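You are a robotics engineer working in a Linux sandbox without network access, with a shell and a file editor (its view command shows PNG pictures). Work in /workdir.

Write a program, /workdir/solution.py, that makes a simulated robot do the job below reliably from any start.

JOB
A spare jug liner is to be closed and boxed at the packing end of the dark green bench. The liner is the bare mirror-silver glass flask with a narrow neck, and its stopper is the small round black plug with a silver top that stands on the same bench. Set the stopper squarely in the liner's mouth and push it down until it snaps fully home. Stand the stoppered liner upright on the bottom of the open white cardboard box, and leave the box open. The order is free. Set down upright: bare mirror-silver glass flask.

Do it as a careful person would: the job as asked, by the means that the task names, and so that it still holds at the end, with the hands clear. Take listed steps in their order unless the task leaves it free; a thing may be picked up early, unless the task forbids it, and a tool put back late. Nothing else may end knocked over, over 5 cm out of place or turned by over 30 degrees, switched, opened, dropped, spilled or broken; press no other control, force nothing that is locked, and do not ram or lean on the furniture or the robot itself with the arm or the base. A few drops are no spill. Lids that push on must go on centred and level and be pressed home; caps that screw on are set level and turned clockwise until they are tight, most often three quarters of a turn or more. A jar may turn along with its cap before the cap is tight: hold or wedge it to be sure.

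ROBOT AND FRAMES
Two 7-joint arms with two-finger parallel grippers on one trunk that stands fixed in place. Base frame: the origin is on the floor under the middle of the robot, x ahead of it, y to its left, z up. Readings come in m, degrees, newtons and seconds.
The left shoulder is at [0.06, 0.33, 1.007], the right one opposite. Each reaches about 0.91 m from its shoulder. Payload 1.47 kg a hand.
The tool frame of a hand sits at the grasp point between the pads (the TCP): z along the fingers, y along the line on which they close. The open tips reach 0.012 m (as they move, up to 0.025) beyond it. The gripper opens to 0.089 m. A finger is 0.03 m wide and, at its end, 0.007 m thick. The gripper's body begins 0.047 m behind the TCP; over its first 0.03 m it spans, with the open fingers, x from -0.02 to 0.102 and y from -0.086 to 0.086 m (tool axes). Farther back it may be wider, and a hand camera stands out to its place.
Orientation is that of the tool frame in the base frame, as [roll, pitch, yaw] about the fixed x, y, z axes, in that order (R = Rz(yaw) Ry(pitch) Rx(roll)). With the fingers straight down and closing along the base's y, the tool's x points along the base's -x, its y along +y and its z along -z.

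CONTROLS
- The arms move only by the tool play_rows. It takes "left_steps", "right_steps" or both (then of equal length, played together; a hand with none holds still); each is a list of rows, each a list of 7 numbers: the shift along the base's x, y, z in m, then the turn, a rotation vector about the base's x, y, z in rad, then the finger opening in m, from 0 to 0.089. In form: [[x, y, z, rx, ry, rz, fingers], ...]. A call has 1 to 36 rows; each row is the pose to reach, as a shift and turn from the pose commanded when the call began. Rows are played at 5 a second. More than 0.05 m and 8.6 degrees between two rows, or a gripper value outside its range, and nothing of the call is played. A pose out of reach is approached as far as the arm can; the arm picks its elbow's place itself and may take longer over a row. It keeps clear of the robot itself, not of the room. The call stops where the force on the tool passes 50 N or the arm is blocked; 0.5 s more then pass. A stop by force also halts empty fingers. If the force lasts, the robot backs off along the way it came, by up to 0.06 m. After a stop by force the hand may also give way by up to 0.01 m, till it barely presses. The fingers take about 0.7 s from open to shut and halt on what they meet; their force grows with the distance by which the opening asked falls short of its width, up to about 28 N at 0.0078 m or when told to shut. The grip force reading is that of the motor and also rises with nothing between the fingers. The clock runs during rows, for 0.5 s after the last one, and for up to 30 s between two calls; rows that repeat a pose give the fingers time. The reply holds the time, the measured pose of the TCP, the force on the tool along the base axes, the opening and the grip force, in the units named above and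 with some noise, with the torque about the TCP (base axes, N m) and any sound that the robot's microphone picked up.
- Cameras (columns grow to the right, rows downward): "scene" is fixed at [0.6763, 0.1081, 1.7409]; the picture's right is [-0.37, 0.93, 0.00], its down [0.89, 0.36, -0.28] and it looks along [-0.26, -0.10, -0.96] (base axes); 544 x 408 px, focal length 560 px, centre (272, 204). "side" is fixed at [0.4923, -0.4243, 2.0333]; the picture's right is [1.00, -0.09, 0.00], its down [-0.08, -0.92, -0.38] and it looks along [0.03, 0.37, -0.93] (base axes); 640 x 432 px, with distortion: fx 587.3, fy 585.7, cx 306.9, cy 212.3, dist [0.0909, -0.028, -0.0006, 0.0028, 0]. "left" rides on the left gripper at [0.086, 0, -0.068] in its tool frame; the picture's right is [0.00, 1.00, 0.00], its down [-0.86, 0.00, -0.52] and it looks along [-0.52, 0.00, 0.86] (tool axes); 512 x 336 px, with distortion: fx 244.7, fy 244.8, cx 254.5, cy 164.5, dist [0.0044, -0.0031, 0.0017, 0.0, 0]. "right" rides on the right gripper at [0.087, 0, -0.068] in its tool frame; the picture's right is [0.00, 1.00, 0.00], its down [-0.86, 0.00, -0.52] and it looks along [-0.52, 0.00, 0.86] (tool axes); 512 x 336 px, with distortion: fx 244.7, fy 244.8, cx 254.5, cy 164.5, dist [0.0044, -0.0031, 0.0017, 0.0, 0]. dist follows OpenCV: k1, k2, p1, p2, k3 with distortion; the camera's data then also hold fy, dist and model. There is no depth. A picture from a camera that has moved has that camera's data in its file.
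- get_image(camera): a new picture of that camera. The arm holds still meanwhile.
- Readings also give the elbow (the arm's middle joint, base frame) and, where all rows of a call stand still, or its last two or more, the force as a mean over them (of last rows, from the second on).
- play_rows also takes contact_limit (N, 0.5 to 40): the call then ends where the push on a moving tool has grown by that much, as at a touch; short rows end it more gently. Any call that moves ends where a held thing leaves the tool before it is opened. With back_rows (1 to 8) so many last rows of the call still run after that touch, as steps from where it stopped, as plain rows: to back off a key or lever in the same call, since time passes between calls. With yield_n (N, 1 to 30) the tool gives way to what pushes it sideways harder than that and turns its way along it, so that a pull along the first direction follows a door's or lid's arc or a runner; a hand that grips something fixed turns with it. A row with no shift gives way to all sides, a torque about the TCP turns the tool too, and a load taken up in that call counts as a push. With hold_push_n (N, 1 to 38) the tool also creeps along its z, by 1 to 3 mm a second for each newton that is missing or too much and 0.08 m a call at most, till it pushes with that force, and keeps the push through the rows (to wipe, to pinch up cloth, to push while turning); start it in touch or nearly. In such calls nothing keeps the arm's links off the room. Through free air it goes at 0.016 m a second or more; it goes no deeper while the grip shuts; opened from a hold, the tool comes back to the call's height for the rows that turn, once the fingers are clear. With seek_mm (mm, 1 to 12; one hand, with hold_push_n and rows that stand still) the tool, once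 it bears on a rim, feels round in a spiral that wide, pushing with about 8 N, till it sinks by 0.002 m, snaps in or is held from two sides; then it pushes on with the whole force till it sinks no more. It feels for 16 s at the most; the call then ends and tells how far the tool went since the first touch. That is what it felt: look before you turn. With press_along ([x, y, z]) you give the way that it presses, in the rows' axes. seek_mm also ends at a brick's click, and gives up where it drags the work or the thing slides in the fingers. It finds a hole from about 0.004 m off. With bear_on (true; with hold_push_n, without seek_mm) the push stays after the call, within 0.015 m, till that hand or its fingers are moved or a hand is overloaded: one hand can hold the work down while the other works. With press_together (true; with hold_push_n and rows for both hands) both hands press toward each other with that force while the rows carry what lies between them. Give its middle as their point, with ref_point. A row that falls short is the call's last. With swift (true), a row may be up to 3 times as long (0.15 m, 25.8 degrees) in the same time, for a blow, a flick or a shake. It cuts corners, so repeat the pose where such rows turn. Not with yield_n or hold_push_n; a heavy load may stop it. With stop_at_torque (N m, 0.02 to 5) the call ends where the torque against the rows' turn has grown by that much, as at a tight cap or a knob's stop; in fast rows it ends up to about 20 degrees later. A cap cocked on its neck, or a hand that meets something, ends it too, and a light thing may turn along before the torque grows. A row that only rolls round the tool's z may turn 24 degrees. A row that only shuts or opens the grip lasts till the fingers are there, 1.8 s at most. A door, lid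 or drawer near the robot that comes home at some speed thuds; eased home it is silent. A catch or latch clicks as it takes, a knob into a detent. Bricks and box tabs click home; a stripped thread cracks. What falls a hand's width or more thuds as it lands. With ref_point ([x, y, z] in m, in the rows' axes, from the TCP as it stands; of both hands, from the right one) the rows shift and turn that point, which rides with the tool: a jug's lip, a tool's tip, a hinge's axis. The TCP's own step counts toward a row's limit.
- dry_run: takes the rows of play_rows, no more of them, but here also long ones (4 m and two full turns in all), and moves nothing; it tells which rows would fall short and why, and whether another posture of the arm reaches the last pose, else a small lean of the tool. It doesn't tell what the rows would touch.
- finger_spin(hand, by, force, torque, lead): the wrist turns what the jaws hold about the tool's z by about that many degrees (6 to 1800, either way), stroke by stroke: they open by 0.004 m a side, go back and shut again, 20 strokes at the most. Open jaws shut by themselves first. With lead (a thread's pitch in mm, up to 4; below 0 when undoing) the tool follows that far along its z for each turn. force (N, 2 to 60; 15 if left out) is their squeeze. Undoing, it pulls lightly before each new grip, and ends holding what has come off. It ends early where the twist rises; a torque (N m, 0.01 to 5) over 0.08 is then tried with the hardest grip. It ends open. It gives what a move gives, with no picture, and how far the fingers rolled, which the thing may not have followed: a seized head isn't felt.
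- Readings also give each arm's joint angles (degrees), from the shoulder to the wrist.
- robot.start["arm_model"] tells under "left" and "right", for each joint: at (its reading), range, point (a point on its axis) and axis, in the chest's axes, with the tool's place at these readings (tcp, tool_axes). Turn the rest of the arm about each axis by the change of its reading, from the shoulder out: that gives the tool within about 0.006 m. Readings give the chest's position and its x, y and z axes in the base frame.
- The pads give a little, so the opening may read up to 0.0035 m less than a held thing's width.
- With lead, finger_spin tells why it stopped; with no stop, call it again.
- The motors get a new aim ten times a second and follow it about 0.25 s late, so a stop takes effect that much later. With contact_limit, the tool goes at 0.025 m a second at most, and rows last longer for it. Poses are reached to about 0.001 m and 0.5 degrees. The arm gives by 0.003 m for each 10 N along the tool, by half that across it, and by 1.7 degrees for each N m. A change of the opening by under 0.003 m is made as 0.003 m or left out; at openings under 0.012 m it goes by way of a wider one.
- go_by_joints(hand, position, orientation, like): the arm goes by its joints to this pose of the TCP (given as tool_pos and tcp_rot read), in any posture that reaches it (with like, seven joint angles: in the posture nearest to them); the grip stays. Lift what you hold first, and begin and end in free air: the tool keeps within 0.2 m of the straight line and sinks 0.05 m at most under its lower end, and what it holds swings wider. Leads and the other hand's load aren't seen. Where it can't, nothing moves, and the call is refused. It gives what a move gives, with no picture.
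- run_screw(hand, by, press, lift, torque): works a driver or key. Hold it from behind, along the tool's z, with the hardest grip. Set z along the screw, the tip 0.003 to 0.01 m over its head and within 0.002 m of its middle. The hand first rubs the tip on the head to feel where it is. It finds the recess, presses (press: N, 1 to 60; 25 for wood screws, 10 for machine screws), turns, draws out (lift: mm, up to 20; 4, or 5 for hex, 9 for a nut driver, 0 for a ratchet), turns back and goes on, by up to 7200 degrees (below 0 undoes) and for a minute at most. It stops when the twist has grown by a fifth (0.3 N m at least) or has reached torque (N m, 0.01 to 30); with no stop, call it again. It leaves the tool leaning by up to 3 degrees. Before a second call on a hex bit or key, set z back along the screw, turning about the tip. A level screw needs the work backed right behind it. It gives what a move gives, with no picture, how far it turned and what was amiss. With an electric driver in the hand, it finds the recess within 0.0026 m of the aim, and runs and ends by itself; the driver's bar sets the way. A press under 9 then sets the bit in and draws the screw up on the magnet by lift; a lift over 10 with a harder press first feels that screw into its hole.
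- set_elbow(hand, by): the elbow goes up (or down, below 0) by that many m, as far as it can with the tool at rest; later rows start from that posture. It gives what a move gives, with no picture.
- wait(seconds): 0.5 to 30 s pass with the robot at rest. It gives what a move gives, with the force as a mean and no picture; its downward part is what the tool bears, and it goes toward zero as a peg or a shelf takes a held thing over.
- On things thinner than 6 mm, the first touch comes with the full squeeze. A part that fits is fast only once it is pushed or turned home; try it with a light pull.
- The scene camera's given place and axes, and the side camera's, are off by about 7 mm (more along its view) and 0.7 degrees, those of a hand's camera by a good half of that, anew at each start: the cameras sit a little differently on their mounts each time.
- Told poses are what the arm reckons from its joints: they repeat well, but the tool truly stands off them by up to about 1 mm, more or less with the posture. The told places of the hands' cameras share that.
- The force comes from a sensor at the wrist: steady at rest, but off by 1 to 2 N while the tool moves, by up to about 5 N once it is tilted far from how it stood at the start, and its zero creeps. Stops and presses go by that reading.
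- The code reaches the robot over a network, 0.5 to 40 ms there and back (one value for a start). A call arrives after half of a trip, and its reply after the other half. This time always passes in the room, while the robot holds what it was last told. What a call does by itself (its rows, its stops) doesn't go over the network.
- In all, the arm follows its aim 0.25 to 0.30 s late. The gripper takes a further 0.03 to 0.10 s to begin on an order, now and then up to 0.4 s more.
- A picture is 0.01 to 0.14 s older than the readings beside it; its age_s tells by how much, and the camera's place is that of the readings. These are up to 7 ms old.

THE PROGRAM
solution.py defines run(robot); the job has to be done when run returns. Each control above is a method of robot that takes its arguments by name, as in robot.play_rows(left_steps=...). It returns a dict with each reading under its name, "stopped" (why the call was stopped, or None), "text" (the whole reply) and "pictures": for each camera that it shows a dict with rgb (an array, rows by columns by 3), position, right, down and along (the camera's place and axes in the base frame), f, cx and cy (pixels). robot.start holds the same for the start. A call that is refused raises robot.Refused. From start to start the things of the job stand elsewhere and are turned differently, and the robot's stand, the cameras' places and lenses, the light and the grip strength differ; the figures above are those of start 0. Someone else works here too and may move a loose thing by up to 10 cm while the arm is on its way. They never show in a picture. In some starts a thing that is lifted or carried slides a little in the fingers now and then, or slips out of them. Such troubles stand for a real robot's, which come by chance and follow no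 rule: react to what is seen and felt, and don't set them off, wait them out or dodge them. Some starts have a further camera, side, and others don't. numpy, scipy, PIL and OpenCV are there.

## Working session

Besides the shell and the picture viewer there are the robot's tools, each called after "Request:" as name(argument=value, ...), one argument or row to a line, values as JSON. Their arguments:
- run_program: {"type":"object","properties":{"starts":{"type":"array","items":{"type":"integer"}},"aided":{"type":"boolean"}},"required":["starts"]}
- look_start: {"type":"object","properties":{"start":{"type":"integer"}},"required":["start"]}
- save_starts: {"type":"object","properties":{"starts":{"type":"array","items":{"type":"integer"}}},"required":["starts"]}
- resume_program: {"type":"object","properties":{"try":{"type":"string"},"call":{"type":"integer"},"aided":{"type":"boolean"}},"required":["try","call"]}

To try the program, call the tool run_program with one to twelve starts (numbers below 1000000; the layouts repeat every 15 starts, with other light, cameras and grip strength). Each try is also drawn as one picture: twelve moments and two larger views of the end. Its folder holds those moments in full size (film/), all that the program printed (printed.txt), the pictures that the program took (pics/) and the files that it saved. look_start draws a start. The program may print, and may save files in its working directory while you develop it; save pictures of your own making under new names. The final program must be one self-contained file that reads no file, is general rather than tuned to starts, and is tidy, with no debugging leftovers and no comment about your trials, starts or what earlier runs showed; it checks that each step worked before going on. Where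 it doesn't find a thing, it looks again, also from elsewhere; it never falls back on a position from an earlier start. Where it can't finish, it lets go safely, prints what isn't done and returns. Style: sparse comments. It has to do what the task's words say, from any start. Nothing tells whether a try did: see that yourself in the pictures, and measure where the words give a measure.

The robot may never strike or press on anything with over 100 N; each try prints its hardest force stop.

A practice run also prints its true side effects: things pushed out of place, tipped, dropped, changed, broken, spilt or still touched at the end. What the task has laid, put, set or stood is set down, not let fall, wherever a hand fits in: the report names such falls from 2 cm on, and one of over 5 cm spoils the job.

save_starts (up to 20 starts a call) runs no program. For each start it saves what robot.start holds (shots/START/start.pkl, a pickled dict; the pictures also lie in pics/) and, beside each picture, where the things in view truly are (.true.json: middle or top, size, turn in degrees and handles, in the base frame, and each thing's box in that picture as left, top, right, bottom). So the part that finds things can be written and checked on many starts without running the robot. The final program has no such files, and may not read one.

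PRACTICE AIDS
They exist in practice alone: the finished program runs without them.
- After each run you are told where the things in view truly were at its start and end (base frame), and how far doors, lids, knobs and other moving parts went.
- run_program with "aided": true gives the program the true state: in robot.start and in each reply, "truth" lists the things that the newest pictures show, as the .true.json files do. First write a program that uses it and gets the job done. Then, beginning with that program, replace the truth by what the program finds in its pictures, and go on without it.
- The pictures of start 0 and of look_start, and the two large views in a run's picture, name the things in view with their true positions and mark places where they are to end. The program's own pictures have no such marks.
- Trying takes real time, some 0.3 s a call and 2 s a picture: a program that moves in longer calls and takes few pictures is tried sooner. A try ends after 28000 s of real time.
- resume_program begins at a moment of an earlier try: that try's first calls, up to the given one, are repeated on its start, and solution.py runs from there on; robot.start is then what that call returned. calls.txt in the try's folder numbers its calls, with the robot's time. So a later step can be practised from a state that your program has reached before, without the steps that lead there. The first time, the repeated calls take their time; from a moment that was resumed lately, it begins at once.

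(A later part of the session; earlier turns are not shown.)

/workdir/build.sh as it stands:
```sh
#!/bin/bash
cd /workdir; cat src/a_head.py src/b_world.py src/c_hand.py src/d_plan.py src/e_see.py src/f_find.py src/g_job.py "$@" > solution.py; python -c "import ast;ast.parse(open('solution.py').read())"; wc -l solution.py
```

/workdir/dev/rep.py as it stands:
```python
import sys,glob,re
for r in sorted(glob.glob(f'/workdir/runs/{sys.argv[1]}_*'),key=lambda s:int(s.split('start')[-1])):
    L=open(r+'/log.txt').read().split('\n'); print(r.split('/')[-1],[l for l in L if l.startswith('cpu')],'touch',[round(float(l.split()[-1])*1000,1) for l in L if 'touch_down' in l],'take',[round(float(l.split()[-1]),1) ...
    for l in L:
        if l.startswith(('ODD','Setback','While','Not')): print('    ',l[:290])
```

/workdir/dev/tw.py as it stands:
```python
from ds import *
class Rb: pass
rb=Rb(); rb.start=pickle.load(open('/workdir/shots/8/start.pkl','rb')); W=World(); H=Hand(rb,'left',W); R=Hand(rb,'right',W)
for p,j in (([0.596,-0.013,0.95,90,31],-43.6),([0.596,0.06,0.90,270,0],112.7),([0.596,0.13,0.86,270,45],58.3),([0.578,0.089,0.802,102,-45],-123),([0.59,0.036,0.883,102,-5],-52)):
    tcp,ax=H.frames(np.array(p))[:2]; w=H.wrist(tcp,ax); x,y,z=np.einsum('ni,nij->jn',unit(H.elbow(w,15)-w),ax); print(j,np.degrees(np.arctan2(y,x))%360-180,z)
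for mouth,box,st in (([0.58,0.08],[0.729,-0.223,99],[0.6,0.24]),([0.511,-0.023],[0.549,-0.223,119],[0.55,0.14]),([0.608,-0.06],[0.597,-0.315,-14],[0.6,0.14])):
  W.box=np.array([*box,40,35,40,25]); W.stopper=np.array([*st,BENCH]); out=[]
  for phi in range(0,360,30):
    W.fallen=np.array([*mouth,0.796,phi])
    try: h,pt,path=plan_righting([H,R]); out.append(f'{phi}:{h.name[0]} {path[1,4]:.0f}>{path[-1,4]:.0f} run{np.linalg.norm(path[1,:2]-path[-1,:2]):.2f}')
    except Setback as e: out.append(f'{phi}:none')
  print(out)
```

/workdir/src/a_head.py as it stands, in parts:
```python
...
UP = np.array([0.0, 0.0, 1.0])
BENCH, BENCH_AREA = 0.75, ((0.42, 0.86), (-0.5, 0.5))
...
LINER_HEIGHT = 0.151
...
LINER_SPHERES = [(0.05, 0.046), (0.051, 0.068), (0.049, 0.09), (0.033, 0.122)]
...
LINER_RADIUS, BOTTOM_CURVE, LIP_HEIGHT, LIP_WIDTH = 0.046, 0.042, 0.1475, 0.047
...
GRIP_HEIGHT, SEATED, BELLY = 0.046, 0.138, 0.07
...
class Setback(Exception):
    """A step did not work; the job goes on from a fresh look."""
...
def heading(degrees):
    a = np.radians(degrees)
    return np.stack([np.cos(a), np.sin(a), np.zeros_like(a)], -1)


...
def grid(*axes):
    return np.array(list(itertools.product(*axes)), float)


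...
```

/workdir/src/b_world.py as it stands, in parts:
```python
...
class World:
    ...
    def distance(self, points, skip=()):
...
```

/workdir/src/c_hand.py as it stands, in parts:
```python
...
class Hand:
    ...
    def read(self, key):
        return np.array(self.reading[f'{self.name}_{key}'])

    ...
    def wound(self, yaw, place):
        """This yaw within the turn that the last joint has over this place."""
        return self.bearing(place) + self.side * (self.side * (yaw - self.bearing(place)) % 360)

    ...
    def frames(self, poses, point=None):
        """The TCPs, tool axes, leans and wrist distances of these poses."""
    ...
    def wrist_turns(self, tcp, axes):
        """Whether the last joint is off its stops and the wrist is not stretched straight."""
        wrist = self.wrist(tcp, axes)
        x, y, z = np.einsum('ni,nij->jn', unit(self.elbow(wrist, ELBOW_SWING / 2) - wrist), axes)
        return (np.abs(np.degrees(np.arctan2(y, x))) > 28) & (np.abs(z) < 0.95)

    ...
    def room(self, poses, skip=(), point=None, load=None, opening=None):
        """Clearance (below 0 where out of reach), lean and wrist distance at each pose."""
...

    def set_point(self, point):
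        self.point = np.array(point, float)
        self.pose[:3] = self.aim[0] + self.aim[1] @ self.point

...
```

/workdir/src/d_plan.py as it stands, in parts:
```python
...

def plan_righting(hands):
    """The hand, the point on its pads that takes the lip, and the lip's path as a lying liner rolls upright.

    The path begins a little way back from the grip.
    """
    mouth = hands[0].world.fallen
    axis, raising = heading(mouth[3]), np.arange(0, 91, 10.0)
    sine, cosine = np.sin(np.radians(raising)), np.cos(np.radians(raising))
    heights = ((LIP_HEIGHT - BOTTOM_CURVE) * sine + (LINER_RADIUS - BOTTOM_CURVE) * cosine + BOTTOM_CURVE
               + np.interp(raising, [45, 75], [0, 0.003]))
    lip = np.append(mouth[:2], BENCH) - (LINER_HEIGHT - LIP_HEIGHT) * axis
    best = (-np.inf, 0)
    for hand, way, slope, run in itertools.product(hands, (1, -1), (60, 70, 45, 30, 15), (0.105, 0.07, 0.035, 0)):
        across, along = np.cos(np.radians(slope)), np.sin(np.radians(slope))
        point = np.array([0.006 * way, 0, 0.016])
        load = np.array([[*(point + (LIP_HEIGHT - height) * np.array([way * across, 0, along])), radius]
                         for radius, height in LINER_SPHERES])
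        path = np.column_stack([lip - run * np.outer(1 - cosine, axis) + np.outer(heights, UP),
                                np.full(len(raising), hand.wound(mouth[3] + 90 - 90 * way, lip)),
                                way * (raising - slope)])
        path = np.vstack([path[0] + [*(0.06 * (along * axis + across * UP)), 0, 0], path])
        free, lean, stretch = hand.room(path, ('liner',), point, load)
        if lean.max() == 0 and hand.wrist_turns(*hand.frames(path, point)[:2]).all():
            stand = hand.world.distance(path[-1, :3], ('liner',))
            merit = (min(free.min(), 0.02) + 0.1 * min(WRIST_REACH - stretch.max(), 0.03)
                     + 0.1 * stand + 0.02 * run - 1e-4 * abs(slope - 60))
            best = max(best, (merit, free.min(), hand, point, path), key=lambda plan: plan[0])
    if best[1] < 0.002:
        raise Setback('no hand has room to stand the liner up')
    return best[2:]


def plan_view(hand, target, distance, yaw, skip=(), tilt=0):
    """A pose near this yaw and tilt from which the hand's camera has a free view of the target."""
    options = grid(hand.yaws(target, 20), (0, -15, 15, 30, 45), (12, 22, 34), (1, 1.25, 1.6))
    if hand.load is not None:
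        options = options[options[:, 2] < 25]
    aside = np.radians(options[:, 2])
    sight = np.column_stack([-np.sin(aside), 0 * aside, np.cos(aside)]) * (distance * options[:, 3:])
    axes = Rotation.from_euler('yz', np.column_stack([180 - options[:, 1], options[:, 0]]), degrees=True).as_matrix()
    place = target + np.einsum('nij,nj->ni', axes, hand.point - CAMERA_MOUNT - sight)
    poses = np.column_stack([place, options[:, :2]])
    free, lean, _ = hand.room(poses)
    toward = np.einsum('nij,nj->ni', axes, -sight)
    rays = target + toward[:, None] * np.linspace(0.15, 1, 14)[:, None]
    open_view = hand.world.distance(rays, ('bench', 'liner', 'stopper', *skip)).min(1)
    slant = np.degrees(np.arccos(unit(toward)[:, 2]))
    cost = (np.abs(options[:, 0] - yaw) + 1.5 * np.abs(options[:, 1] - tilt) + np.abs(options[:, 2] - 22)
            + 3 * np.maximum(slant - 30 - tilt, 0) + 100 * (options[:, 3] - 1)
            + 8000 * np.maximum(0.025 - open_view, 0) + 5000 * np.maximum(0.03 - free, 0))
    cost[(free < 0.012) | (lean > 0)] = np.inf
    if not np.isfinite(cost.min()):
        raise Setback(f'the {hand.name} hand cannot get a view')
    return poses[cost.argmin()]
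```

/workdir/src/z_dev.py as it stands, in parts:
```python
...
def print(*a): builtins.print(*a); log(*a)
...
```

```bash
cd /workdir; ls runs | tr '\n' ' '; echo; python dev/rep.py 015 | cut -c1-260
```

```text
002_start9 003_start9 004_start9 005_start9 006_start0 006_start1 006_start2 006_start3 006_start4 006_start5 007_start0 007_start1 007_start2 007_start5 008_start10 008_start11 008_start12 008_start3 008_start4 008_start5 008_start6 008_start7 008_start8 008_start9 009_start0 009_start1 009_start9 010_start0 010_start1 011_start3 012_start3 013_start3 014_start0 014_start1 014_start2 014_start4 014_start5 014_start6 014_start7 014_start8 015_start0 015_start20 015_start21 015_start22 015_start23 015_start24 015_start25 015_start26 015_start27 015_start28 015_start29 015_start7 016_start23 017_start23 018_start20 019_start23 020_start23 021_start23 
015_start0 ['cpu 14.411255531'] touch [11.5, 12.5] take [0.9, 3.2] press ['True'] free ['l21', 'l21', 'l22', 'r16', 'r18', 'r18'] minsup 0.57 [0.38, 0.72, 0.82]
015_start7 ['cpu 16.496106297'] touch [11.1, 12.8] take [0.5, 2.4] press ['True'] free ['l29', 'l29', 'l28', 'r15', 'r15', 'r15'] minsup 0.32 [0.72, 0.74, 0.86]
     ODD 35 63.4 jug stopper [0.6, 0.14, 0.792] [0.626, -0.055, 0.995] tilt 6 yaw -90.0 -104.0 L [0.5998, 0.1395, 0.8106] [0.6225, -0.0569, 1.0222] R [0.3299, -0.33, 1.1503] [0.3298, -0.3302, 1.1503] [0.003 0.    0.018] [0.003 0.001 0.027]
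015_start20 ['cpu 22.267320022'] touch [12.6, 14.2] take [0.4, 2.7] press ['True'] free ['r25', 'r27', 'r27', 'r12', 'l12', 'r11', 'l11', 'l12', 'l12'] minsup 0.21 [0.6, 0.67, 0.75, 0.64, 0.73, 0.72]
     ODD 28 50.2 jug box [0.549, -0.223, 0.859] [0.573, -0.216, 0.859] tilt 0 yaw -61.0 -64.0 L [0.33, 0.3298, 1.1498] [0.33, 0.3298, 1.1498] R [0.5775, 0.1243, 0.8706] [0.5499, 0.1404, 0.8461] [ 0.444 -0.396  0.289] [ 0.429 -0.417  0.289]
     ODD 38 64.9 jug stopper [0.505, -0.018, 1.03] [0.513, -0.024, 0.948] tilt 2 yaw -96.0 -102.0 L [0.3301, 0.3296, 1.1498] [0.33, 0.3298, 1.1498] R [0.5095, -0.0224, 1.0482] [0.5117, -0.0234, 0.9747] [0.006 0.    0.018] [0.007 0.    0.026]
     Setback: the right hand was stopped on its way (None).
015_start21 ['cpu 14.993623444'] touch [11.6, 12.5] take [0.6, 2.8] press ['True'] free ['l25', 'l30', 'l30', 'r16', 'r13', 'r13'] minsup 0.64 [0.54, 0.77, 0.77]
015_start22 ['cpu 13.620410718'] touch [11.1, 12.5] take [0.5, 2.8] press ['True'] free ['l29', 'l29', 'l29', 'r16', 'r15', 'r15'] minsup 0.64 [0.51, 0.62, 0.77]
015_start23 ['cpu 14.856354531'] touch [19.5] take [0.3] press [] free ['l30', 'l30', 'l30'] minsup 0.13 [0.8, 0.84, 0.49, 0.83, 0.47]
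     ODD 26 48.5 bare glass liner [0.583, 0.077, 0.825] [0.596, 0.007, 0.796] tilt 90 yaw 167.0 -167.0 L [0.599, 0.0963, 0.9812] [0.6067, 0.2652, 0.8706] R [0.3301, -0.3295, 1.1499] [0.3302, -0.3295, 1.1499] [0.296 0.378 0.323] [0.226 0.366 0.352]
     Setback: a thing is not where it was seen before.
     Setback: the liner was not found.
     Setback: the liner was not found.
     Setback: dev limit.
     Setback: dev limit.
     Setback: dev limit.
     Setback: dev limit.
     ODD 77 135.4 jug stopper [0.601, 0.24, 0.812] [0.601, 0.24, 0.778] tilt 0 yaw -55.0 -53.0 L [0.6006, 0.2397, 0.8313] [0.5996, 0.2394, 0.8039] R [0.3305, -0.3304, 1.1501] [0.3305, -0.3303, 1.15] [-0.    -0.     0.019] [-0.001 -0.001  0.026]
     Not done: the liner is not stoppered and not standing in the box (dev limit).
015_start24 ['cpu 15.067161539'] touch [11.9, 12.7] take [0.7, 2.9] press ['True'] free ['l21', 'l21', 'l23', 'r16', 'r14', 'r14'] minsup 0.69 [0.63, 0.77, 0.65]
015_start25 ['cpu 14.037973685'] touch [11.6] take [0.7] press [] free ['l30', 'l30', 'l30'] minsup 0.12 [0.51, 0.62, 0.47, 0.59, 0.49]
     ODD 26 48.3 bare glass liner [0.592, 0.069, 0.825] [0.58, -0.005, 0.796] tilt 90 yaw -108.0 176.0 L [0.6151, 0.0809, 0.9815] [0.6225, 0.2468, 0.8704] R [0.3297, -0.3297, 1.1497] [0.3297, -0.3296, 1.1497] [0.286 0.381 0.326] [0.221 0.345 0.355]
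     Setback: a thing is not where it was seen before.
     Setback: the liner was not found.
     Setback: the liner was not found.
     Setback: dev limit.
     Setback: dev limit.
     Setback: dev limit.
     Setback: dev limit.
     Not done: the liner is not stoppered and not standing in the box (dev limit).
015_start26 ['cpu 16.431338759'] touch [22.8, 11.4, 13.3] take [0.6, 2.9] press ['True'] free ['l30', 'l30', 'l30', 'r16', 'r13', 'r13'] minsup 0.17 [0.66, 0.69, 0.67]
     ODD 36 63.5 jug stopper [0.599, 0.19, 0.792] [0.561, -0.014, 0.976] tilt 0 yaw -90.0 -105.0 L [0.5998, 0.1902, 0.8103] [0.5616, -0.0142, 1.0047] R [0.3304, -0.3301, 1.1499] [0.3303, -0.3301, 1.1499] [0.001 0.    0.018] [0.001 0.    0.029]
015_start27 ['cpu 13.149804672'] touch [11.0, 12.3] take [0.7, 3.0] press ['True'] free ['l28', 'l20', 'l27', 'r20', 'r19', 'r19'] minsup 0.63 [0.56, 0.67, 0.75]
015_start28 ['cpu 14.227162935'] touch [11.3, 12.0] take [0.7, 2.7] press ['True'] free ['r30', 'r30', 'r26', 'r16', 'r18', 'r18'] minsup 0.68 [0.53, 0.66, 0.73]
015_start29 ['cpu 13.487351869'] touch [10.6, 12.9] take [0.4, 2.9] press ['True'] free ['l24', 'l25', 'l25', 'r19', 'r20', 'r20'] minsup 0.31 [0.48, 0.67, 0.81]
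     ODD 35 65.9 jug stopper [0.6, 0.19, 0.778] [0.6, 0.191, 0.79] tilt 0 yaw -90.0 -89.0 L [0.6004, 0.19, 0.7957] [0.6004, 0.1904, 0.8112] R [0.3299, -0.3298, 1.15] [0.3299, -0.3298, 1.15] [ 0.    -0.     0.018] [0.001 0.    0.021]
     ODD 39 72.7 jug stopper [0.612, 0.056, 0.983] [0.602, 0.068, 0.949] tilt 0 yaw -85.0 -85.0 L [0.6127, 0.0558, 1.0043] [0.6025, 0.0675, 0.9774] R [0.3299, -0.3298, 1.15] [0.3299, -0.3297, 1.15] [ 0.001 -0.     0.021] [ 0.001 -0.     0.028]
```

```bash
cd /workdir; python - <<'E'
import re
s=open('src/d_plan.py').read()
a=s.index('def plan_righting'); b=s.index('def plan_view')
new='''def plan_righting(hands):
    """The hand, the point on its pads that takes the lip, and the lip's path as a lying liner is stood up.

    The path begins a little way back from the grip. The bottom rolls on the bench, and is dragged
    or swung round only as far as reach and room ask for.
    """
    world = hands[0].world
    axis, raising = heading(world.fallen[3]), np.arange(0, 91, 10.0)
    sine, cosine = np.sin(np.radians(raising)), np.cos(np.radians(raising))
    heights = ((LIP_HEIGHT - BOTTOM_CURVE) * sine + (LINER_RADIUS - BOTTOM_CURVE) * cosine + BOTTOM_CURVE
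               + np.interp(raising, [45, 75], [0, 0.003]))
    lip = np.append(world.fallen[:2], BENCH) - (LINER_HEIGHT - LIP_HEIGHT) * axis
    drags = grid(np.arange(-3, 4) * 0.045, np.arange(-3, 4) * 0.045, [0], (0, -45, 45, -90, 90), [0])
    ends = lip - (LIP_HEIGHT - BOTTOM_CURVE) * axis + drags[:, :3]
    costs = (0.04 * np.linalg.norm(drags[:, :3], axis=1) + 6e-5 * np.abs(drags[:, 3])
             + 0.3 * np.maximum(0.12 - world.distance(ends + BELLY * UP, ('liner', 'bench')), 0))
    handy = (ends[:, 0] > 0.49) & (ends[:, 0] < 0.65) & (np.abs(ends[:, 1]) < 0.4)
    drags, costs = drags[handy], costs[handy]
    best = (-np.inf, 0)
    for hand, way, slope in itertools.product(hands, (1, -1), (60, 70, 45, 30, 15, 0)):
        across, along = np.cos(np.radians(slope)), np.sin(np.radians(slope))
        point = np.array([0.006 * way, 0, 0.016])
        load = np.array([[*(point + (LIP_HEIGHT - height) * np.array([way * across, 0, along])), radius]
                         for radius, height in LINER_SPHERES])
        roll = np.column_stack([lip - (LIP_HEIGHT - BOTTOM_CURVE) * np.outer(1 - cosine, axis) + np.outer(heights, UP),
                                np.full(len(raising), hand.wound(world.fallen[3] + 90 - 90 * way, lip)),
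                                way * (raising - slope)])
        approach = np.array([roll[0] + [*(0.06 * (along * axis + across * UP)), 0, 0], roll[0]])
        at_grip = min(hand.unleaned_room(approach[None], ('liner',), point, NOTHING)[0], 0.015)
        if at_grip < 0.002 or len(drags) == 0:
            continue
        paths = roll[1:] + drags[:, None] * np.minimum(raising[1:, None] / 70, 1)
        free = np.minimum(hand.unleaned_room(paths, ('liner',), point, load), at_grip)
        merit = np.where(free > 0.002, free, -1) - costs - 8e-5 * abs(slope - 60)
        pick = merit.argmax()
        if merit[pick] > best[0]:
            best = (merit[pick], free[pick], hand, point, np.vstack([approach, paths[pick]]))
    if best[1] < 0.002:
        raise Setback('no hand has room to stand the liner up')
    return best[2:]


'''
open('src/d_plan.py','w').write(s[:a]+new+s[b:])
s=open('src/c_hand.py').read()
s=s.replace('''    def set_point(self, point):''','''    def unleaned_room(self, paths, skip, point, load):
        """The least clearance along each path; below 0 where the wrist cannot follow it without a lean."""
        tcp, axes, lean, _ = self.frames(paths.reshape(-1, 5), point)
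        able = ((lean == 0) & self.wrist_turns(tcp, axes)).reshape(len(paths), -1).all(1)
        free = np.full(len(paths), -0.1)
        if able.any():
            free[able] = self.room(paths[able].reshape(-1, 5), skip, point, load)[0].reshape(able.sum(), -1).min(1)
        return free

    def set_point(self, point):''')
open('src/c_hand.py','w').write(s)
s=open('src/d_plan.py').read()
s=s.replace("point, NOTHING)[0], 0.015)","point, np.append(point, 0)[None])[0], 0.015)")
open('src/d_plan.py','w').write(s)
E
cd dev; python - <<'E'
s=open('tw.py').read()
s=s.replace("run{np.linalg.norm(path[1,:2]-path[-1,:2]):.2f}","turn{path[-1,3]-path[1,3]:.0f} {path[-1,:2]}")
open('tw.py','w').write(s)
E
time python tw.py
```

```text
-43.6 [-47.35] [0.33]
112.7 [124.47] [-0.25]
58.3 [71.23] [-0.56]
-123 [-114.41] [-0.82]
-52 [-43.57] [-0.37]
['0:l 15>-75 turn0 [0.52 0.08]', '30:l -30>60 turn0 [0.53 0.03]', '60:l -45>45 turn0 [ 0.53 -0.01]', '90:l -45>45 turn0 [0.53 0.02]', '120:l -45>45 turn-45 [0.59 0.03]', '150:r -70>20 turn0 [0.58 0.03]', '180:l -60>30 turn0 [0.55 0.08]', '210:l -70>20 turn0 [0.63 0.09]', '240:l -70>20 turn-45 [0.59 0.04]', '270:r -30>60 turn90 [0.53 0.05]', '300:r -15>75 turn0 [0.53 0.04]', '330:r -15>75 turn0 [0.53 0.09]']
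['0:l -15>75 turn0 [ 0.49 -0.02]', '30:l -45>45 turn0 [0.51 0.01]', '60:l -45>45 turn-45 [ 0.5  -0.03]', '90:none', '120:none', '150:r -70>20 turn0 [0.61 0.01]', '180:l -60>30 turn0 [0.53 0.02]', '210:l -60>30 turn0 [0.56 0.03]', '240:l 0>90 turn0 [ 0.61 -0.02]', '270:none', '300:none', '330:l -0>-90 turn45 [ 0.51 -0.01]']
['0:l 0>90 turn0 [ 0.5  -0.06]', '30:l 0>90 turn0 [ 0.51 -0.07]', '60:l -60>30 turn0 [ 0.51 -0.06]', '90:l -60>30 turn0 [ 0.52 -0.03]', '120:r -60>30 turn0 [ 0.62 -0.06]', '150:r -70>20 turn0 [ 0.61 -0.11]', '180:r -60>30 turn-45 [ 0.63 -0.06]', '210:l -70>20 turn0 [ 0.57 -0.05]', '240:l -15>75 turn0 [ 0.62 -0.01]', '270:l 0>90 turn0 [ 0.61 -0.04]', '300:r 0>90 turn0 [ 0.55 -0.01]', '330:r 0>90 turn0 [ 0.51 -0.01]']
real	0m6.689s
user	0m6.578s
sys	0m0.284s
```

```bash
cd /workdir/dev; cat lie4.py; ls ../runs/021_start23 ../runs/021_start23/pics ../runs/020_start23/pics ../runs/019_start23/pics | head -80; python - <<'E'
import pickle,glob
for r in ['015_start23','015_start25','019_start23','020_start23','021_start23','013_start3','012_start3','011_start3','008_start3']:
    try: P=pickle.load(open(f'/workdir/runs/{r}/pics.pkl','rb'))
    except Exception as e: print(r,e); continue
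    print(r,[(i,e['cam'][0:2],e['truth'].get('bare glass liner',{}).get('tilt')) for i,e in enumerate(P)])
E
```

```text
from ds import *
np.set_printoptions(precision=3,suppress=True,linewidth=200)
class Rb: pass
def surveys(r):
    P=pickle.load(open(f'/workdir/runs/{r}/pics.pkl','rb')); rb=Rb(); rb.start=pickle.load(open(f'/workdir/shots/{int(r.split("start")[-1])%15}/start.pkl','rb')); H=[Hand(rb,h,World()) for h in('left','right')]
    out=[]
    for e in P:
        if 'survey' not in e['tag'] and e['cam'] in ('left','right'): continue
        if e['cam']=='scene': out.append([])
        v=View(e['pic'],np.zeros(6),0.008 if e['cam'] in('left','right') else 0.014)
        for h in H:
            h.reading.update(e['state']); v.blind(h.jaws() if h.name==e['cam'] else h.body())
        v.e=e; out[-1].append(v)
    return out
def tmpl(yaw,prof,level,sign):
    prof=np.array(prof); pts=np.vstack([prof,prof[::-1]*[-1,1],prof[:1]]); rows=[]
    for a,b in zip(pts,pts[1:]):
        n=max(1,round(np.linalg.norm(b-a)/0.009)); d=b-a
        for p in np.linspace(a,b,2*n+1)[1::2]:
            rows.append([*((p[1]-0.0755)*heading(yaw)-p[0]*heading(yaw+90)+(BENCH+level)*UP),yaw+np.degrees(np.arctan2(d[0],d[1]))*-1-90,sign])
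    return np.array(rows)
def tmpl(yaw,prof,level,sign):
    half=np.array([z-0.0755+1j*r for r,z in prof]); ring=np.concatenate([half,half[::-1].conj(),half[:1]])*np.exp(1j*np.radians(yaw)); rows=[]
    for a,b in zip(ring,ring[1:]):
        for p in np.linspace(a,b,2*max(1,round(abs(b-a)/0.009))+1)[1::2]: rows.append([p.real,p.imag,BENCH+level,np.angle((b-a)*1j,deg=True),sign])
    return np.array(rows)
if __name__=='__main__':
  A=[(0.02,0.002),(0.036,0.012),(0.043,0.03),(0.043,0.095),(0.021,0.135),(0.021,0.15)]
  B=[(0.018,0.006),(0.031,0.014),(0.037,0.03),(0.037,0.095),(0.018,0.133),(0.019,0.15)]
  yaws=np.arange(0,360,10.)
  for r in sys.argv[1:]:
    for S in surveys(r)[:2]:
        L=S[-1].e['truth']['bare glass liner']; print(r,len(S),L['centre'],L['tilt'])
        for name,prof,level,sign,slack in (('A0',A,.05,0,2),('A-',A,.05,-1,2),('B-',B,.06,-1,2),('B-3',B,.06,-1,3)):
            t=time.time(); f=search(S,[tmpl(y,prof,level,sign) for y in yaws],BENCH_AREA,0.004,slack); print('   ',name,[(round(float(s),2),int(yaws[i]),round(float(x),3),round(float(y),3)) for s,i,x,y in f[:3]],round(time.time()-t,1))
../runs/019_start23/pics:
035_left.json
035_left.png
039_left.json
039_left.png
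041_left.json
041_left.png
045_left.json
045_left.png
048_left.json
048_left.png
050_left.json
050_left.png

../runs/020_start23/pics:
035_left.json
035_left.png
041_left.json
041_left.png
055_left.json
055_left.png

../runs/021_start23:
calls.txt
film
film.png
pics
printed.txt
solution.py

../runs/021_start23/pics:
035_left.json
035_left.png
041_left.json
041_left.png
050_left.json
050_left.png
015_start23 [(0, 'sc', 0), (1, 'si', 0), (2, 'le', 0), (3, 'le', 0), (4, 'ri', 0), (5, 'ri', 0), (6, 'le', 0), (7, 'le', 0), (8, 'le', 0), (9, 'le', 90), (10, 'le', 90), (11, 'le', 90), (12, 'le', 90), (13, 'sc', 90), (14, 'si', 90), (15, 'ri', 90), (16, 'ri', 90), (17, 'ri', 90), (18, 'ri', 90), (19, 'sc', 90), (20, 'si', 90), (21, 'ri', 90), (22, 'ri', 90), (23, 'ri', 90), (24, 'ri', 90)]
015_start25 [(0, 'sc', 0), (1, 'si', 0), (2, 'le', 0), (3, 'le', 0), (4, 'ri', 0), (5, 'ri', 0), (6, 'le', 0), (7, 'le', 0), (8, 'le', 0), (9, 'le', 90), (10, 'le', 90), (11, 'le', 90), (12, 'le', 90), (13, 'sc', 90), (14, 'si', 90), (15, 'ri', 90), (16, 'ri', 90), (17, 'ri', 90), (18, 'ri', 90), (19, 'sc', 90), (20, 'si', 90), (21, 'ri', 90), (22, 'ri', 90), (23, 'ri', 90), (24, 'ri', 90)]
019_start23 [Errno 2] No such file or directory: '/workdir/runs/019_start23/pics.pkl'
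020_start23 [Errno 2] No such file or directory: '/workdir/runs/020_start23/pics.pkl'
021_start23 [Errno 2] No such file or directory: '/workdir/runs/021_start23/pics.pkl'
013_start3 [Errno 2] No such file or directory: '/workdir/runs/013_start3/pics.pkl'
012_start3 [Errno 2] No such file or directory: '/workdir/runs/012_start3/pics.pkl'
011_start3 [(0, 'sc', 0), (1, 'si', 0), (2, 'le', 0), (3, 'le', 0), (4, 'ri', 0), (5, 'ri', 0), (6, 'le', 0), (7, 'le', 0), (8, 'le', 0), (9, 'le', 90), (10, 'le', 90), (11, 'le', 90), (12, 'le', 90), (13, 'sc', 90), (14, 'si', 90), (15, 'ri', 90), (16, 'ri', 90), (17, 'ri', 90), (18, 'ri', 90), (19, 'sc', 90), (20, 'si', 90), (21, 'ri', 90), (22, 'ri', 90), (23, 'ri', 90), (24, 'ri', 90), (25, 'sc', 90), (26, 'si', 90), (27, 'ri', 90), (28, 'ri', 90), (29, 'ri', 90), (30, 'ri', 90), (31, 'sc', 90), (32, 'si', 90), (33, 'ri', 90), (34, 'ri', 90), (35, 'ri', 90), (36, 'ri', 90), (37, 'sc', 90), (38, 'si', 90), (39, 'ri', 90), (40, 'ri', 90), (41, 'ri', 90), (42, 'ri', 90), (43, 'sc', 90), (44, 'si', 90), (45, 'ri', 90), (46, 'ri', 90), (47, 'ri', 90), (48, 'ri', 90)]
008_start3 [(0, 'sc', 0), (1, 'si', 0), (2, 'le', 0), (3, 'ri', 0), (4, 'le', 0), (5, 'le', 0), (6, 'le', 0), (7, 'le', 0), (8, 'le', 0), (9, 'le', 0), (10, 'le', 0), (11, 'le', 0), (12, 'le', 0), (13, 'le', 0), (14, 'ri', 0), (15, 'ri', 0), (16, 'ri', 0), (17, 'ri', 0), (18, 'ri', 0), (19, 'ri', 7), (20, 'sc', 7), (21, 'ri', 0), (22, 'ri', 0), (23, 'ri', 0), (24, 'sc', 0)]
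```

```bash
cd /workdir/runs; for r in 012_start3 013_start3 016_start23 017_start23; do echo "== $r"; tail -n 32 $r/solution.py | cut -c1-220; echo '--'; cut -c1-220 $r/printed.txt | head -40; done
```

```text
== 012_start3
import numpy as np
def run(robot):
    d=np.array([0.6228-.5985,0.2052-.0626,0.8711-.9812,0,0,np.radians(13.5)])/10
    for k in range(10):
        r=robot.play_rows(left_steps=[[*d.tolist(),0.089]])
        L=[t for t in r.get('truth',[]) if t['name']=='bare glass liner']
        print(r['t'],r['left_tool_pos'],r['left_force'],r['left_elbow'],[(t['centre'],t['tilt']) for t in L],r.get('heard'))
--
46.8 [0.6006, 0.0767, 0.9705] [-0.3, 0.0, -0.1] [0.2492, 0.3171, 1.2371] [([0.569, 0.012, 0.819], 47)] None
47.5 [0.603, 0.0908, 0.9601] [-0.1, -0.1, 0.2] [0.2471, 0.324, 1.2391] [([0.565, -0.004, 0.796], 90)] None
48.3 [0.6053, 0.1049, 0.9487] [0.4, -0.7, 0.1] [0.2448, 0.329, 1.2398] [([0.565, -0.004, 0.796], 90)] None
49.2 [0.6076, 0.1198, 0.9365] [-0.1, -0.1, 0.0] [0.2442, 0.3341, 1.241] [([0.565, -0.004, 0.796], 90)] None
50.7 [0.6099, 0.133, 0.9268] [0.1, -0.4, 0.0] [0.2451, 0.3421, 1.24] [([0.565, -0.004, 0.796], 90)] None
51.6 [0.613, 0.1475, 0.9152] [-0.1, -0.6, 0.0] [0.2451, 0.347, 1.239] [([0.565, -0.004, 0.796], 90)] None
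52.5 [0.6157, 0.1619, 0.9043] [0.1, -0.5, 0.1] [0.245, 0.3509, 1.2389] [([0.565, -0.004, 0.796], 90)] None
53.4 [0.6172, 0.1763, 0.8931] [0.0, -0.1, -0.3] [0.246, 0.356, 1.2378] [([0.565, -0.004, 0.796], 90)] None
54.3 [0.6196, 0.1906, 0.8822] [0.1, -0.2, -0.2] [0.2469, 0.36, 1.2369] [([0.565, -0.004, 0.796], 90)] None
55.2 [0.6229, 0.2045, 0.8719] [0.1, -0.1, -0.2] [0.2478, 0.3651, 1.235] [([0.565, -0.004, 0.796], 90)] None
== 013_start3
import numpy as np, time
def run(robot):
    for k in range(16):
        r=robot.get_image(camera='scene')
        L=[t for t in r.get('truth',[]) if t['name']=='bare glass liner']
        print(r.get('t'),[(t['centre'],t['tilt']) for t in L],r.get('heard'))
        time.sleep(0.08)
--
None [([0.576, 0.051, 0.825], 0)] None
None [([0.576, 0.051, 0.825], 0)] None
None [([0.576, 0.051, 0.825], 0)] None
None [([0.576, 0.051, 0.825], 0)] None
None [([0.576, 0.051, 0.825], 0)] None
None [([0.576, 0.051, 0.825], 0)] None
None [([0.576, 0.051, 0.825], 0)] None
None [([0.576, 0.051, 0.825], 0)] None
None [([0.576, 0.051, 0.825], 0)] None
None [([0.576, 0.051, 0.825], 0)] None
None [([0.576, 0.051, 0.825], 0)] None
None [([0.576, 0.051, 0.825], 0)] None
None [([0.576, 0.051, 0.825], 0)] None
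None [([0.576, 0.051, 0.825], 0)] None
None [([0.576, 0.051, 0.825], 0)] None
None [([0.576, 0.051, 0.825], 0)] None
== 016_start23
import numpy as np
def run(robot):
    def show(tag, r):
        L=[t for t in r.get('truth',[]) if t['name']=='bare glass liner']
        print(tag, r['t'],r['left_tool_pos'],r['left_force'],[(t['centre'],t['tilt']) for t in L],r.get('heard'))
    for tag,d,n in (('up',[0,0,0.02],2),('-y',[0,-0.02,0],2),('+y',[0,0.02,0],10),('down',[0,0,-0.02],5)):
        for k in range(n):
            show(tag, robot.play_rows(left_steps=[[*d,0,0,0,0.089]]))
--
up 46.9 [0.5988, 0.0965, 1.0011] [0.5, -0.1, -0.1] [([0.583, 0.077, 0.825], 0)] None
up 47.8 [0.5992, 0.0965, 1.0211] [-0.5, -0.2, -0.6] [([0.583, 0.077, 0.825], 0)] None
-y 48.8 [0.5993, 0.0758, 1.0213] [0.0, -0.1, -0.1] [([0.583, 0.077, 0.825], 0)] None
-y 49.7 [0.5989, 0.0564, 1.0213] [0.1, -0.2, -0.4] [([0.583, 0.077, 0.825], 0)] None
+y 50.7 [0.5992, 0.0762, 1.0208] [0.0, -0.1, -0.3] [([0.583, 0.077, 0.825], 0)] None
+y 51.5 [0.5988, 0.0958, 1.0208] [0.1, -0.4, -0.1] [([0.583, 0.077, 0.825], 0)] None
+y 52.3 [0.5987, 0.1161, 1.0217] [-0.1, 0.0, -0.2] [([0.583, 0.077, 0.825], 0)] None
+y 53.2 [0.5988, 0.1365, 1.0216] [0.1, 0.1, -0.5] [([0.583, 0.077, 0.825], 0)] None
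+y 54.0 [0.5989, 0.1552, 1.0212] [-0.2, -0.4, -0.2] [([0.583, 0.077, 0.825], 0)] None
+y 54.8 [0.5989, 0.1757, 1.0213] [0.0, -0.2, -0.4] [([0.583, 0.077, 0.825], 0)] None
+y 55.6 [0.5993, 0.1959, 1.0211] [-0.3, -0.4, -0.1] [([0.583, 0.077, 0.825], 0)] None
+y 56.4 [0.5989, 0.2158, 1.0209] [-0.1, -0.2, 0.0] [([0.583, 0.077, 0.825], 0)] None
+y 57.2 [0.5993, 0.2361, 1.0211] [-0.1, -0.5, -0.2] [([0.583, 0.077, 0.825], 0)] None
+y 58.0 [0.5989, 0.256, 1.021] [0.1, 0.5, -0.3] [([0.583, 0.077, 0.825], 0)] None
down 58.8 [0.5993, 0.2565, 1.0019] [-0.2, -0.4, -0.2] [([0.583, 0.077, 0.825], 0)] None
down 59.6 [0.5992, 0.2564, 0.9815] [0.0, -0.4, 0.1] [([0.583, 0.077, 0.825], 0)] None
down 60.4 [0.5999, 0.2562, 0.962] [0.1, 0.2, 0.1] [([0.583, 0.077, 0.825], 0)] None
down 61.2 [0.5998, 0.2561, 0.942] [-0.3, -0.1, -0.3] [([0.583, 0.077, 0.825], 0)] None
down 62.0 [0.5991, 0.2565, 0.9217] [0.0, -0.1, 0.0] [([0.583, 0.077, 0.825], 0)] None
== 017_start23
import numpy as np
def run(robot):
    def show(tag, r):
        L=[t for t in r.get('truth',[]) if t['name']=='bare glass liner']
        print(tag, r['t'],r['left_tool_pos'],r['left_force'],[(t['centre'],t['tilt']) for t in L],r.get('heard'))
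        return L and L[0]['tilt']>3
    for tag,d,n in (('-y',[0,-0.02,0],2),('down',[0,0,-0.005],8)):
        for k in range(n):
            if show(tag, robot.play_rows(left_steps=[[*d,0,0,0,0.089]])): 
                show('w', robot.wait(seconds=1)); return
--
-y 46.9 [0.5995, 0.0769, 0.9816] [0.6, 0.1, 0.1] [([0.583, 0.077, 0.825], 0)] None
-y 47.7 [0.5992, 0.0567, 0.9808] [0.1, 0.3, -0.2] [([0.583, 0.077, 0.825], 0)] None
down 48.5 [0.5989, 0.0563, 0.9766] [0.0, 0.2, -0.1] [([0.583, 0.077, 0.825], 0)] None
down 49.3 [0.599, 0.0563, 0.9715] [0.4, -0.3, 0.1] [([0.583, 0.077, 0.825], 0)] None
down 50.1 [0.599, 0.0562, 0.9663] [0.4, 0.0, -0.3] [([0.583, 0.077, 0.825], 0)] None
down 50.9 [0.5992, 0.0564, 0.9617] [0.2, 0.2, 0.0] [([0.588, 0.061, 0.826], 12)] None
w 52.5 [0.599, 0.0563, 0.9617] [0.0, 0.0, 0.2] [([0.596, 0.007, 0.796], 90)] None
```

```bash
cd /workdir/runs; sed -n 18,30p 015_start23/calls.txt | cut -c1-250; grep -n "plan_view\|ODD\|call" 015_start23/log.txt | head -20 | cut -c1-250;  grep -n "plan_view\|ODD\|call" 015_start25/log.txt | head -14 | cut -c1-250; grep -n "plan_view\|ODD\|call" 011_start3/log.txt | head -14 | cut -c1-250
```

```text
18 27.7 s play_rows
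19 34.3 s play_rows
20 37.7 s play_rows
21 37.8 s get_image
22 41.9 s play_rows
23 41.9 s get_image
24 46.1 s play_rows
25 46.1 s get_image
26 48.5 s play_rows
27 48.6 s get_image
28 50.7 s play_rows
29 50.8 s get_image
30 52.1 s wait
1:[8] plan_view [ 0.5628  0.2271  1.1551 34.0957  0.    ]
2:[10] plan_view [ 0.4584  0.0637  1.1551 12.659   0.    ]
3:[13] plan_view [ 0.4756 -0.0002  1.1551 -6.8798  0.    ]
4:[15] plan_view [  0.5156  -0.1889   1.1551 -29.2979   0.    ]
11:[18] plan_view [  0.5688   0.0576   0.9813 249.4032   0.    ]
14:[21] plan_view [  0.5566   0.0882   0.9812 148.7904   0.    ]
17:[23] plan_view [ 0.5993  0.0963  0.9813 49.1018  0.    ]
21:[25] plan_view [ 0.6065  0.2651  0.8711 65.2126  0.    ]
22:ODD 26 48.5 bare glass liner [0.583, 0.077, 0.825] [0.596, 0.007, 0.796] tilt 90 yaw 167.0 -167.0 L [0.599, 0.0963, 0.9812] [0.6067, 0.2652, 0.8706] R [0.3301, -0.3295, 1.1499] [0.3302, -0.3295, 1.1499] [0.296 0.378 0.323] [0.226 0.366 0.352]
31:[35] plan_view [ 0.593   0.0896  0.9579 49.1088  0.    ]
35:[43] plan_view [ 0.4756 -0.0002  1.1551 -6.8798  0.    ]
36:[45] plan_view [  0.5156  -0.1889   1.1551 -29.2979   0.    ]
41:[48] plan_view [   0.5319   -0.0074    1.2114 -139.8679  -15.    ]
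42:[50] plan_view [   0.6316   -0.2065    1.2087 -142.3739  -15.    ]
48:[57] plan_view [ 0.4756 -0.0002  1.1551 -6.8798  0.    ]
49:[59] plan_view [  0.5156  -0.1889   1.1551 -29.2979   0.    ]
54:[62] plan_view [   0.5319   -0.0074    1.2114 -139.8679  -15.    ]
55:[64] plan_view [   0.6316   -0.2065    1.2087 -142.3739  -15.    ]
65:ODD 77 135.4 jug stopper [0.601, 0.24, 0.812] [0.601, 0.24, 0.778] tilt 0 yaw -55.0 -53.0 L [0.6006, 0.2397, 0.8313] [0.5996, 0.2394, 0.8039] R [0.3305, -0.3304, 1.1501] [0.3305, -0.3303, 1.15] [-0.    -0.     0.019] [-0.001 -0.001  0.026]
66:   call 77 135.4 play_rows None stopped in row 12 (left hand): the force on the tool changed by as much as was asked; the commanded pose now l
1:[8] plan_view [ 0.5629  0.2271  1.1551 34.1138  0.    ]
2:[10] plan_view [ 0.4584  0.0636  1.1551 12.6801  0.    ]
3:[13] plan_view [ 0.4756 -0.0002  1.1551 -6.8686  0.    ]
4:[15] plan_view [  0.5155  -0.189    1.1551 -29.28     0.    ]
11:[18] plan_view [  0.5784   0.0418   0.9813 248.4436   0.    ]
14:[21] plan_view [  0.568    0.0839   0.9814 148.9328   0.    ]
17:[23] plan_view [ 0.6152  0.0811  0.9813 28.8548  0.    ]
21:[25] plan_view [ 0.623   0.2465  0.8711 24.8561  0.    ]
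22:ODD 26 48.3 bare glass liner [0.592, 0.069, 0.825] [0.58, -0.005, 0.796] tilt 90 yaw -108.0 176.0 L [0.6151, 0.0809, 0.9815] [0.6225, 0.2468, 0.8704] R [0.3297, -0.3297, 1.1497] [0.3297, -0.3296, 1.1497] [0.286 0.381 0.326] [0.221 0.345 0.355]
31:[35] plan_view [ 0.607   0.076   0.9582 28.8428  0.    ]
35:[43] plan_view [ 0.4756 -0.0002  1.1551 -6.8686  0.    ]
36:[45] plan_view [  0.5155  -0.189    1.1551 -29.28     0.    ]
41:[48] plan_view [   0.5319   -0.0074    1.2114 -139.8587  -15.    ]
42:[50] plan_view [   0.6316   -0.2065    1.2087 -142.3572  -15.    ]
1:[8] plan_view [ 0.5629  0.2271  1.1551 34.105   0.    ]
2:[10] plan_view [ 0.4584  0.0637  1.1551 12.6749  0.    ]
3:[13] plan_view [ 0.4756 -0.0002  1.1551 -6.8804  0.    ]
4:[15] plan_view [  0.5155  -0.189    1.1551 -29.2904   0.    ]
11:[18] plan_view [  0.5615   0.0242   0.9813 246.1596   0.    ]
14:[21] plan_view [  0.5532   0.0658   0.9813 146.5927   0.    ]
17:[23] plan_view [ 0.5985  0.0626  0.9812 26.5613  0.    ]
21:[25] plan_view [ 0.6228  0.2052  0.8711 40.0712  0.    ]
22:ODD 26 48.5 bare glass liner [0.576, 0.051, 0.825] [0.565, -0.004, 0.796] tilt 90 yaw -152.0 175.0 L [0.598, 0.0626, 0.9808] [0.6226, 0.2055, 0.8705] R [0.3298, -0.3294, 1.1504] [0.3299, -0.3293, 1.1504] [0.273 0.362 0.324] [0.225 0.333 0.354]
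31:[35] plan_view [ 0.5898  0.0581  0.9583 26.5599  0.    ]
35:ODD 41 71.2 jug stopper [0.59, 0.059, 1.095] [0.33, 0.33, 1.087] tilt 0 yaw -97.0 -54.0 L [0.5902, 0.0582, 1.1154] [0.3294, 0.3301, 1.1155] R [0.3299, -0.3294, 1.1504] [0.33, -0.3295, 1.1502] [-0.     0.001  0.02 ] [-0.    -0.001  0.029]
36:[43] plan_view [ 0.4756 -0.0002  1.1551 -6.8804  0.    ]
37:[45] plan_view [  0.5155  -0.189    1.1551 -29.2904   0.    ]
42:[48] plan_view [   0.5319   -0.0074    1.2114 -139.8708  -15.    ]
```

```bash
cd /workdir/runs; python - <<'E'
import cv2,numpy as np
f=['019_start23/pics/035_left.png','019_start23/pics/039_left.png','019_start23/pics/041_left.png','021_start23/pics/035_left.png','021_start23/pics/041_left.png','021_start23/pics/050_left.png']
im=[cv2.imread(x) for x in f]
cv2.imwrite('/workdir/dev/m1.png',np.vstack([np.hstack(im[:3]),np.hstack(im[3:])]))
E
tail -n 45 021_start23/solution.py | cut -c1-200; cat 021_start23/printed.txt | cut -c1-200
```

```text
            if self.snapped or self.reading['stopped'] or push > most or sunk > 0.009:
                break
        eased = np.array([*start[:2], self.measured()[0][2]])
        self.play([(self.aim[0] + eased) / 2, eased, eased], [self.aim[1], level, level])
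        self.set_point(self.point)
        return self.snapped

    def let_go(self, opening=WIDE):
        self.fingers(opening)
        self.hold(None)
        self.move(raised(self.pose, 0.06), step=0.012)

    def park(self):
        goal = np.array([0.33, 0.33 * self.side, TRAVEL_HEIGHT, 70 * self.side, 0])
        if self.grip is not None:
            goal[[2, 4]] = TRAVEL_HEIGHT - 0.08, self.grip[3]
        if np.abs(self.pose - goal).max() > 0.005:
            self.travel(goal)


LIP=0.1475
def run(robot):
    h=Hand(robot,'left',World()); h.pose=np.array([0.6065,0.2651,0.8711,65.2126,0])
    def show(tag):
        r=h.reading; L=[t for t in r.get('truth',[]) if t['name']=='bare glass liner']
        print(tag,h.read('force')[2],h.read('wrist_torque')[0],h.read('opening'),[(t['centre'],t['tilt']) for t in L],bool(r['stopped']),h.frames(h.pose)[2])
    h.follow(raised(h.pose,0.1))
    phi=102; t=60; a=heading(phi); lip=np.array([0.5803,0.0807,0.796])-0.0035*a
    h.set_point([0.003,0,0.016])
    g=np.array([*lip,phi,-t]); back=np.array([*(a*np.sin(np.radians(t))+UP*np.cos(np.radians(t))),0,0])
    h.follow(g+0.06*back); show('pre')
    h.fingers(0.07)
    h.follow(g,step=0.008,contact_limit=4); show('at')
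    robot.get_image(camera='left')
    h.fingers(0); show('shut')
    for b in (15,30,45,55):
        s,c=np.sin(np.radians(b)),np.cos(np.radians(b))
        z=(LIP-0.042)*s+0.004*c+0.042
        p=lip-a*((LIP-0.042)*(1-c)); p[2]=BENCH+z
        h.follow(np.array([*p,phi,-t+b]),step=0.01,twist=4); show(b)
    h.follow(np.array([0.585,0.05,BENCH+LIP+0.01,phi,90-t]),step=0.01,twist=4); show(90)
    robot.get_image(camera='left')
    h.follow(raised(h.pose,-0.02),step=0.003,contact_limit=3); show('down')
    h.fingers(0.07); show('open'); h.force(); show('w')
    h.follow(raised(h.pose,0.06),step=0.01); show('up')
pre -0.1 -0.03 0.0888 [([0.596, 0.007, 0.796], 90)] False [0.]
at 0.0 -0.05 0.0699 [([0.596, 0.007, 0.796], 90)] False [0.]
shut 0.1 -0.03 0.0488 [([0.597, 0.006, 0.796], 90)] False [0.]
15 -0.3 0.02 0.046 [([0.598, 0.003, 0.805], 75)] False [0.]
30 -2.4 0.21 0.046 [([0.598, 0.0, 0.812], 61)] False [0.]
45 -2.9 0.2 0.046 [([0.6, -0.004, 0.818], 46)] False [0.]
55 -2.1 -0.01 0.046 [([0.6, -0.009, 0.821], 36)] False [0.]
90 2.5 -0.08 0.046 [([0.588, 0.044, 0.826], 1)] False [0.3125]
down 0.6 -0.05 0.046 [([0.588, 0.044, 0.826], 0)] True [0.625]
open 0.1 -0.01 0.0697 [([0.588, 0.044, 0.825], 0)] False [0.625]
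w 0.1 0.0 0.0697 [([0.588, 0.044, 0.825], 0)] False [0.625]
up 0.4 0.0 0.0697 [([0.588, 0.044, 0.825], 0)] False [4.6875]
```

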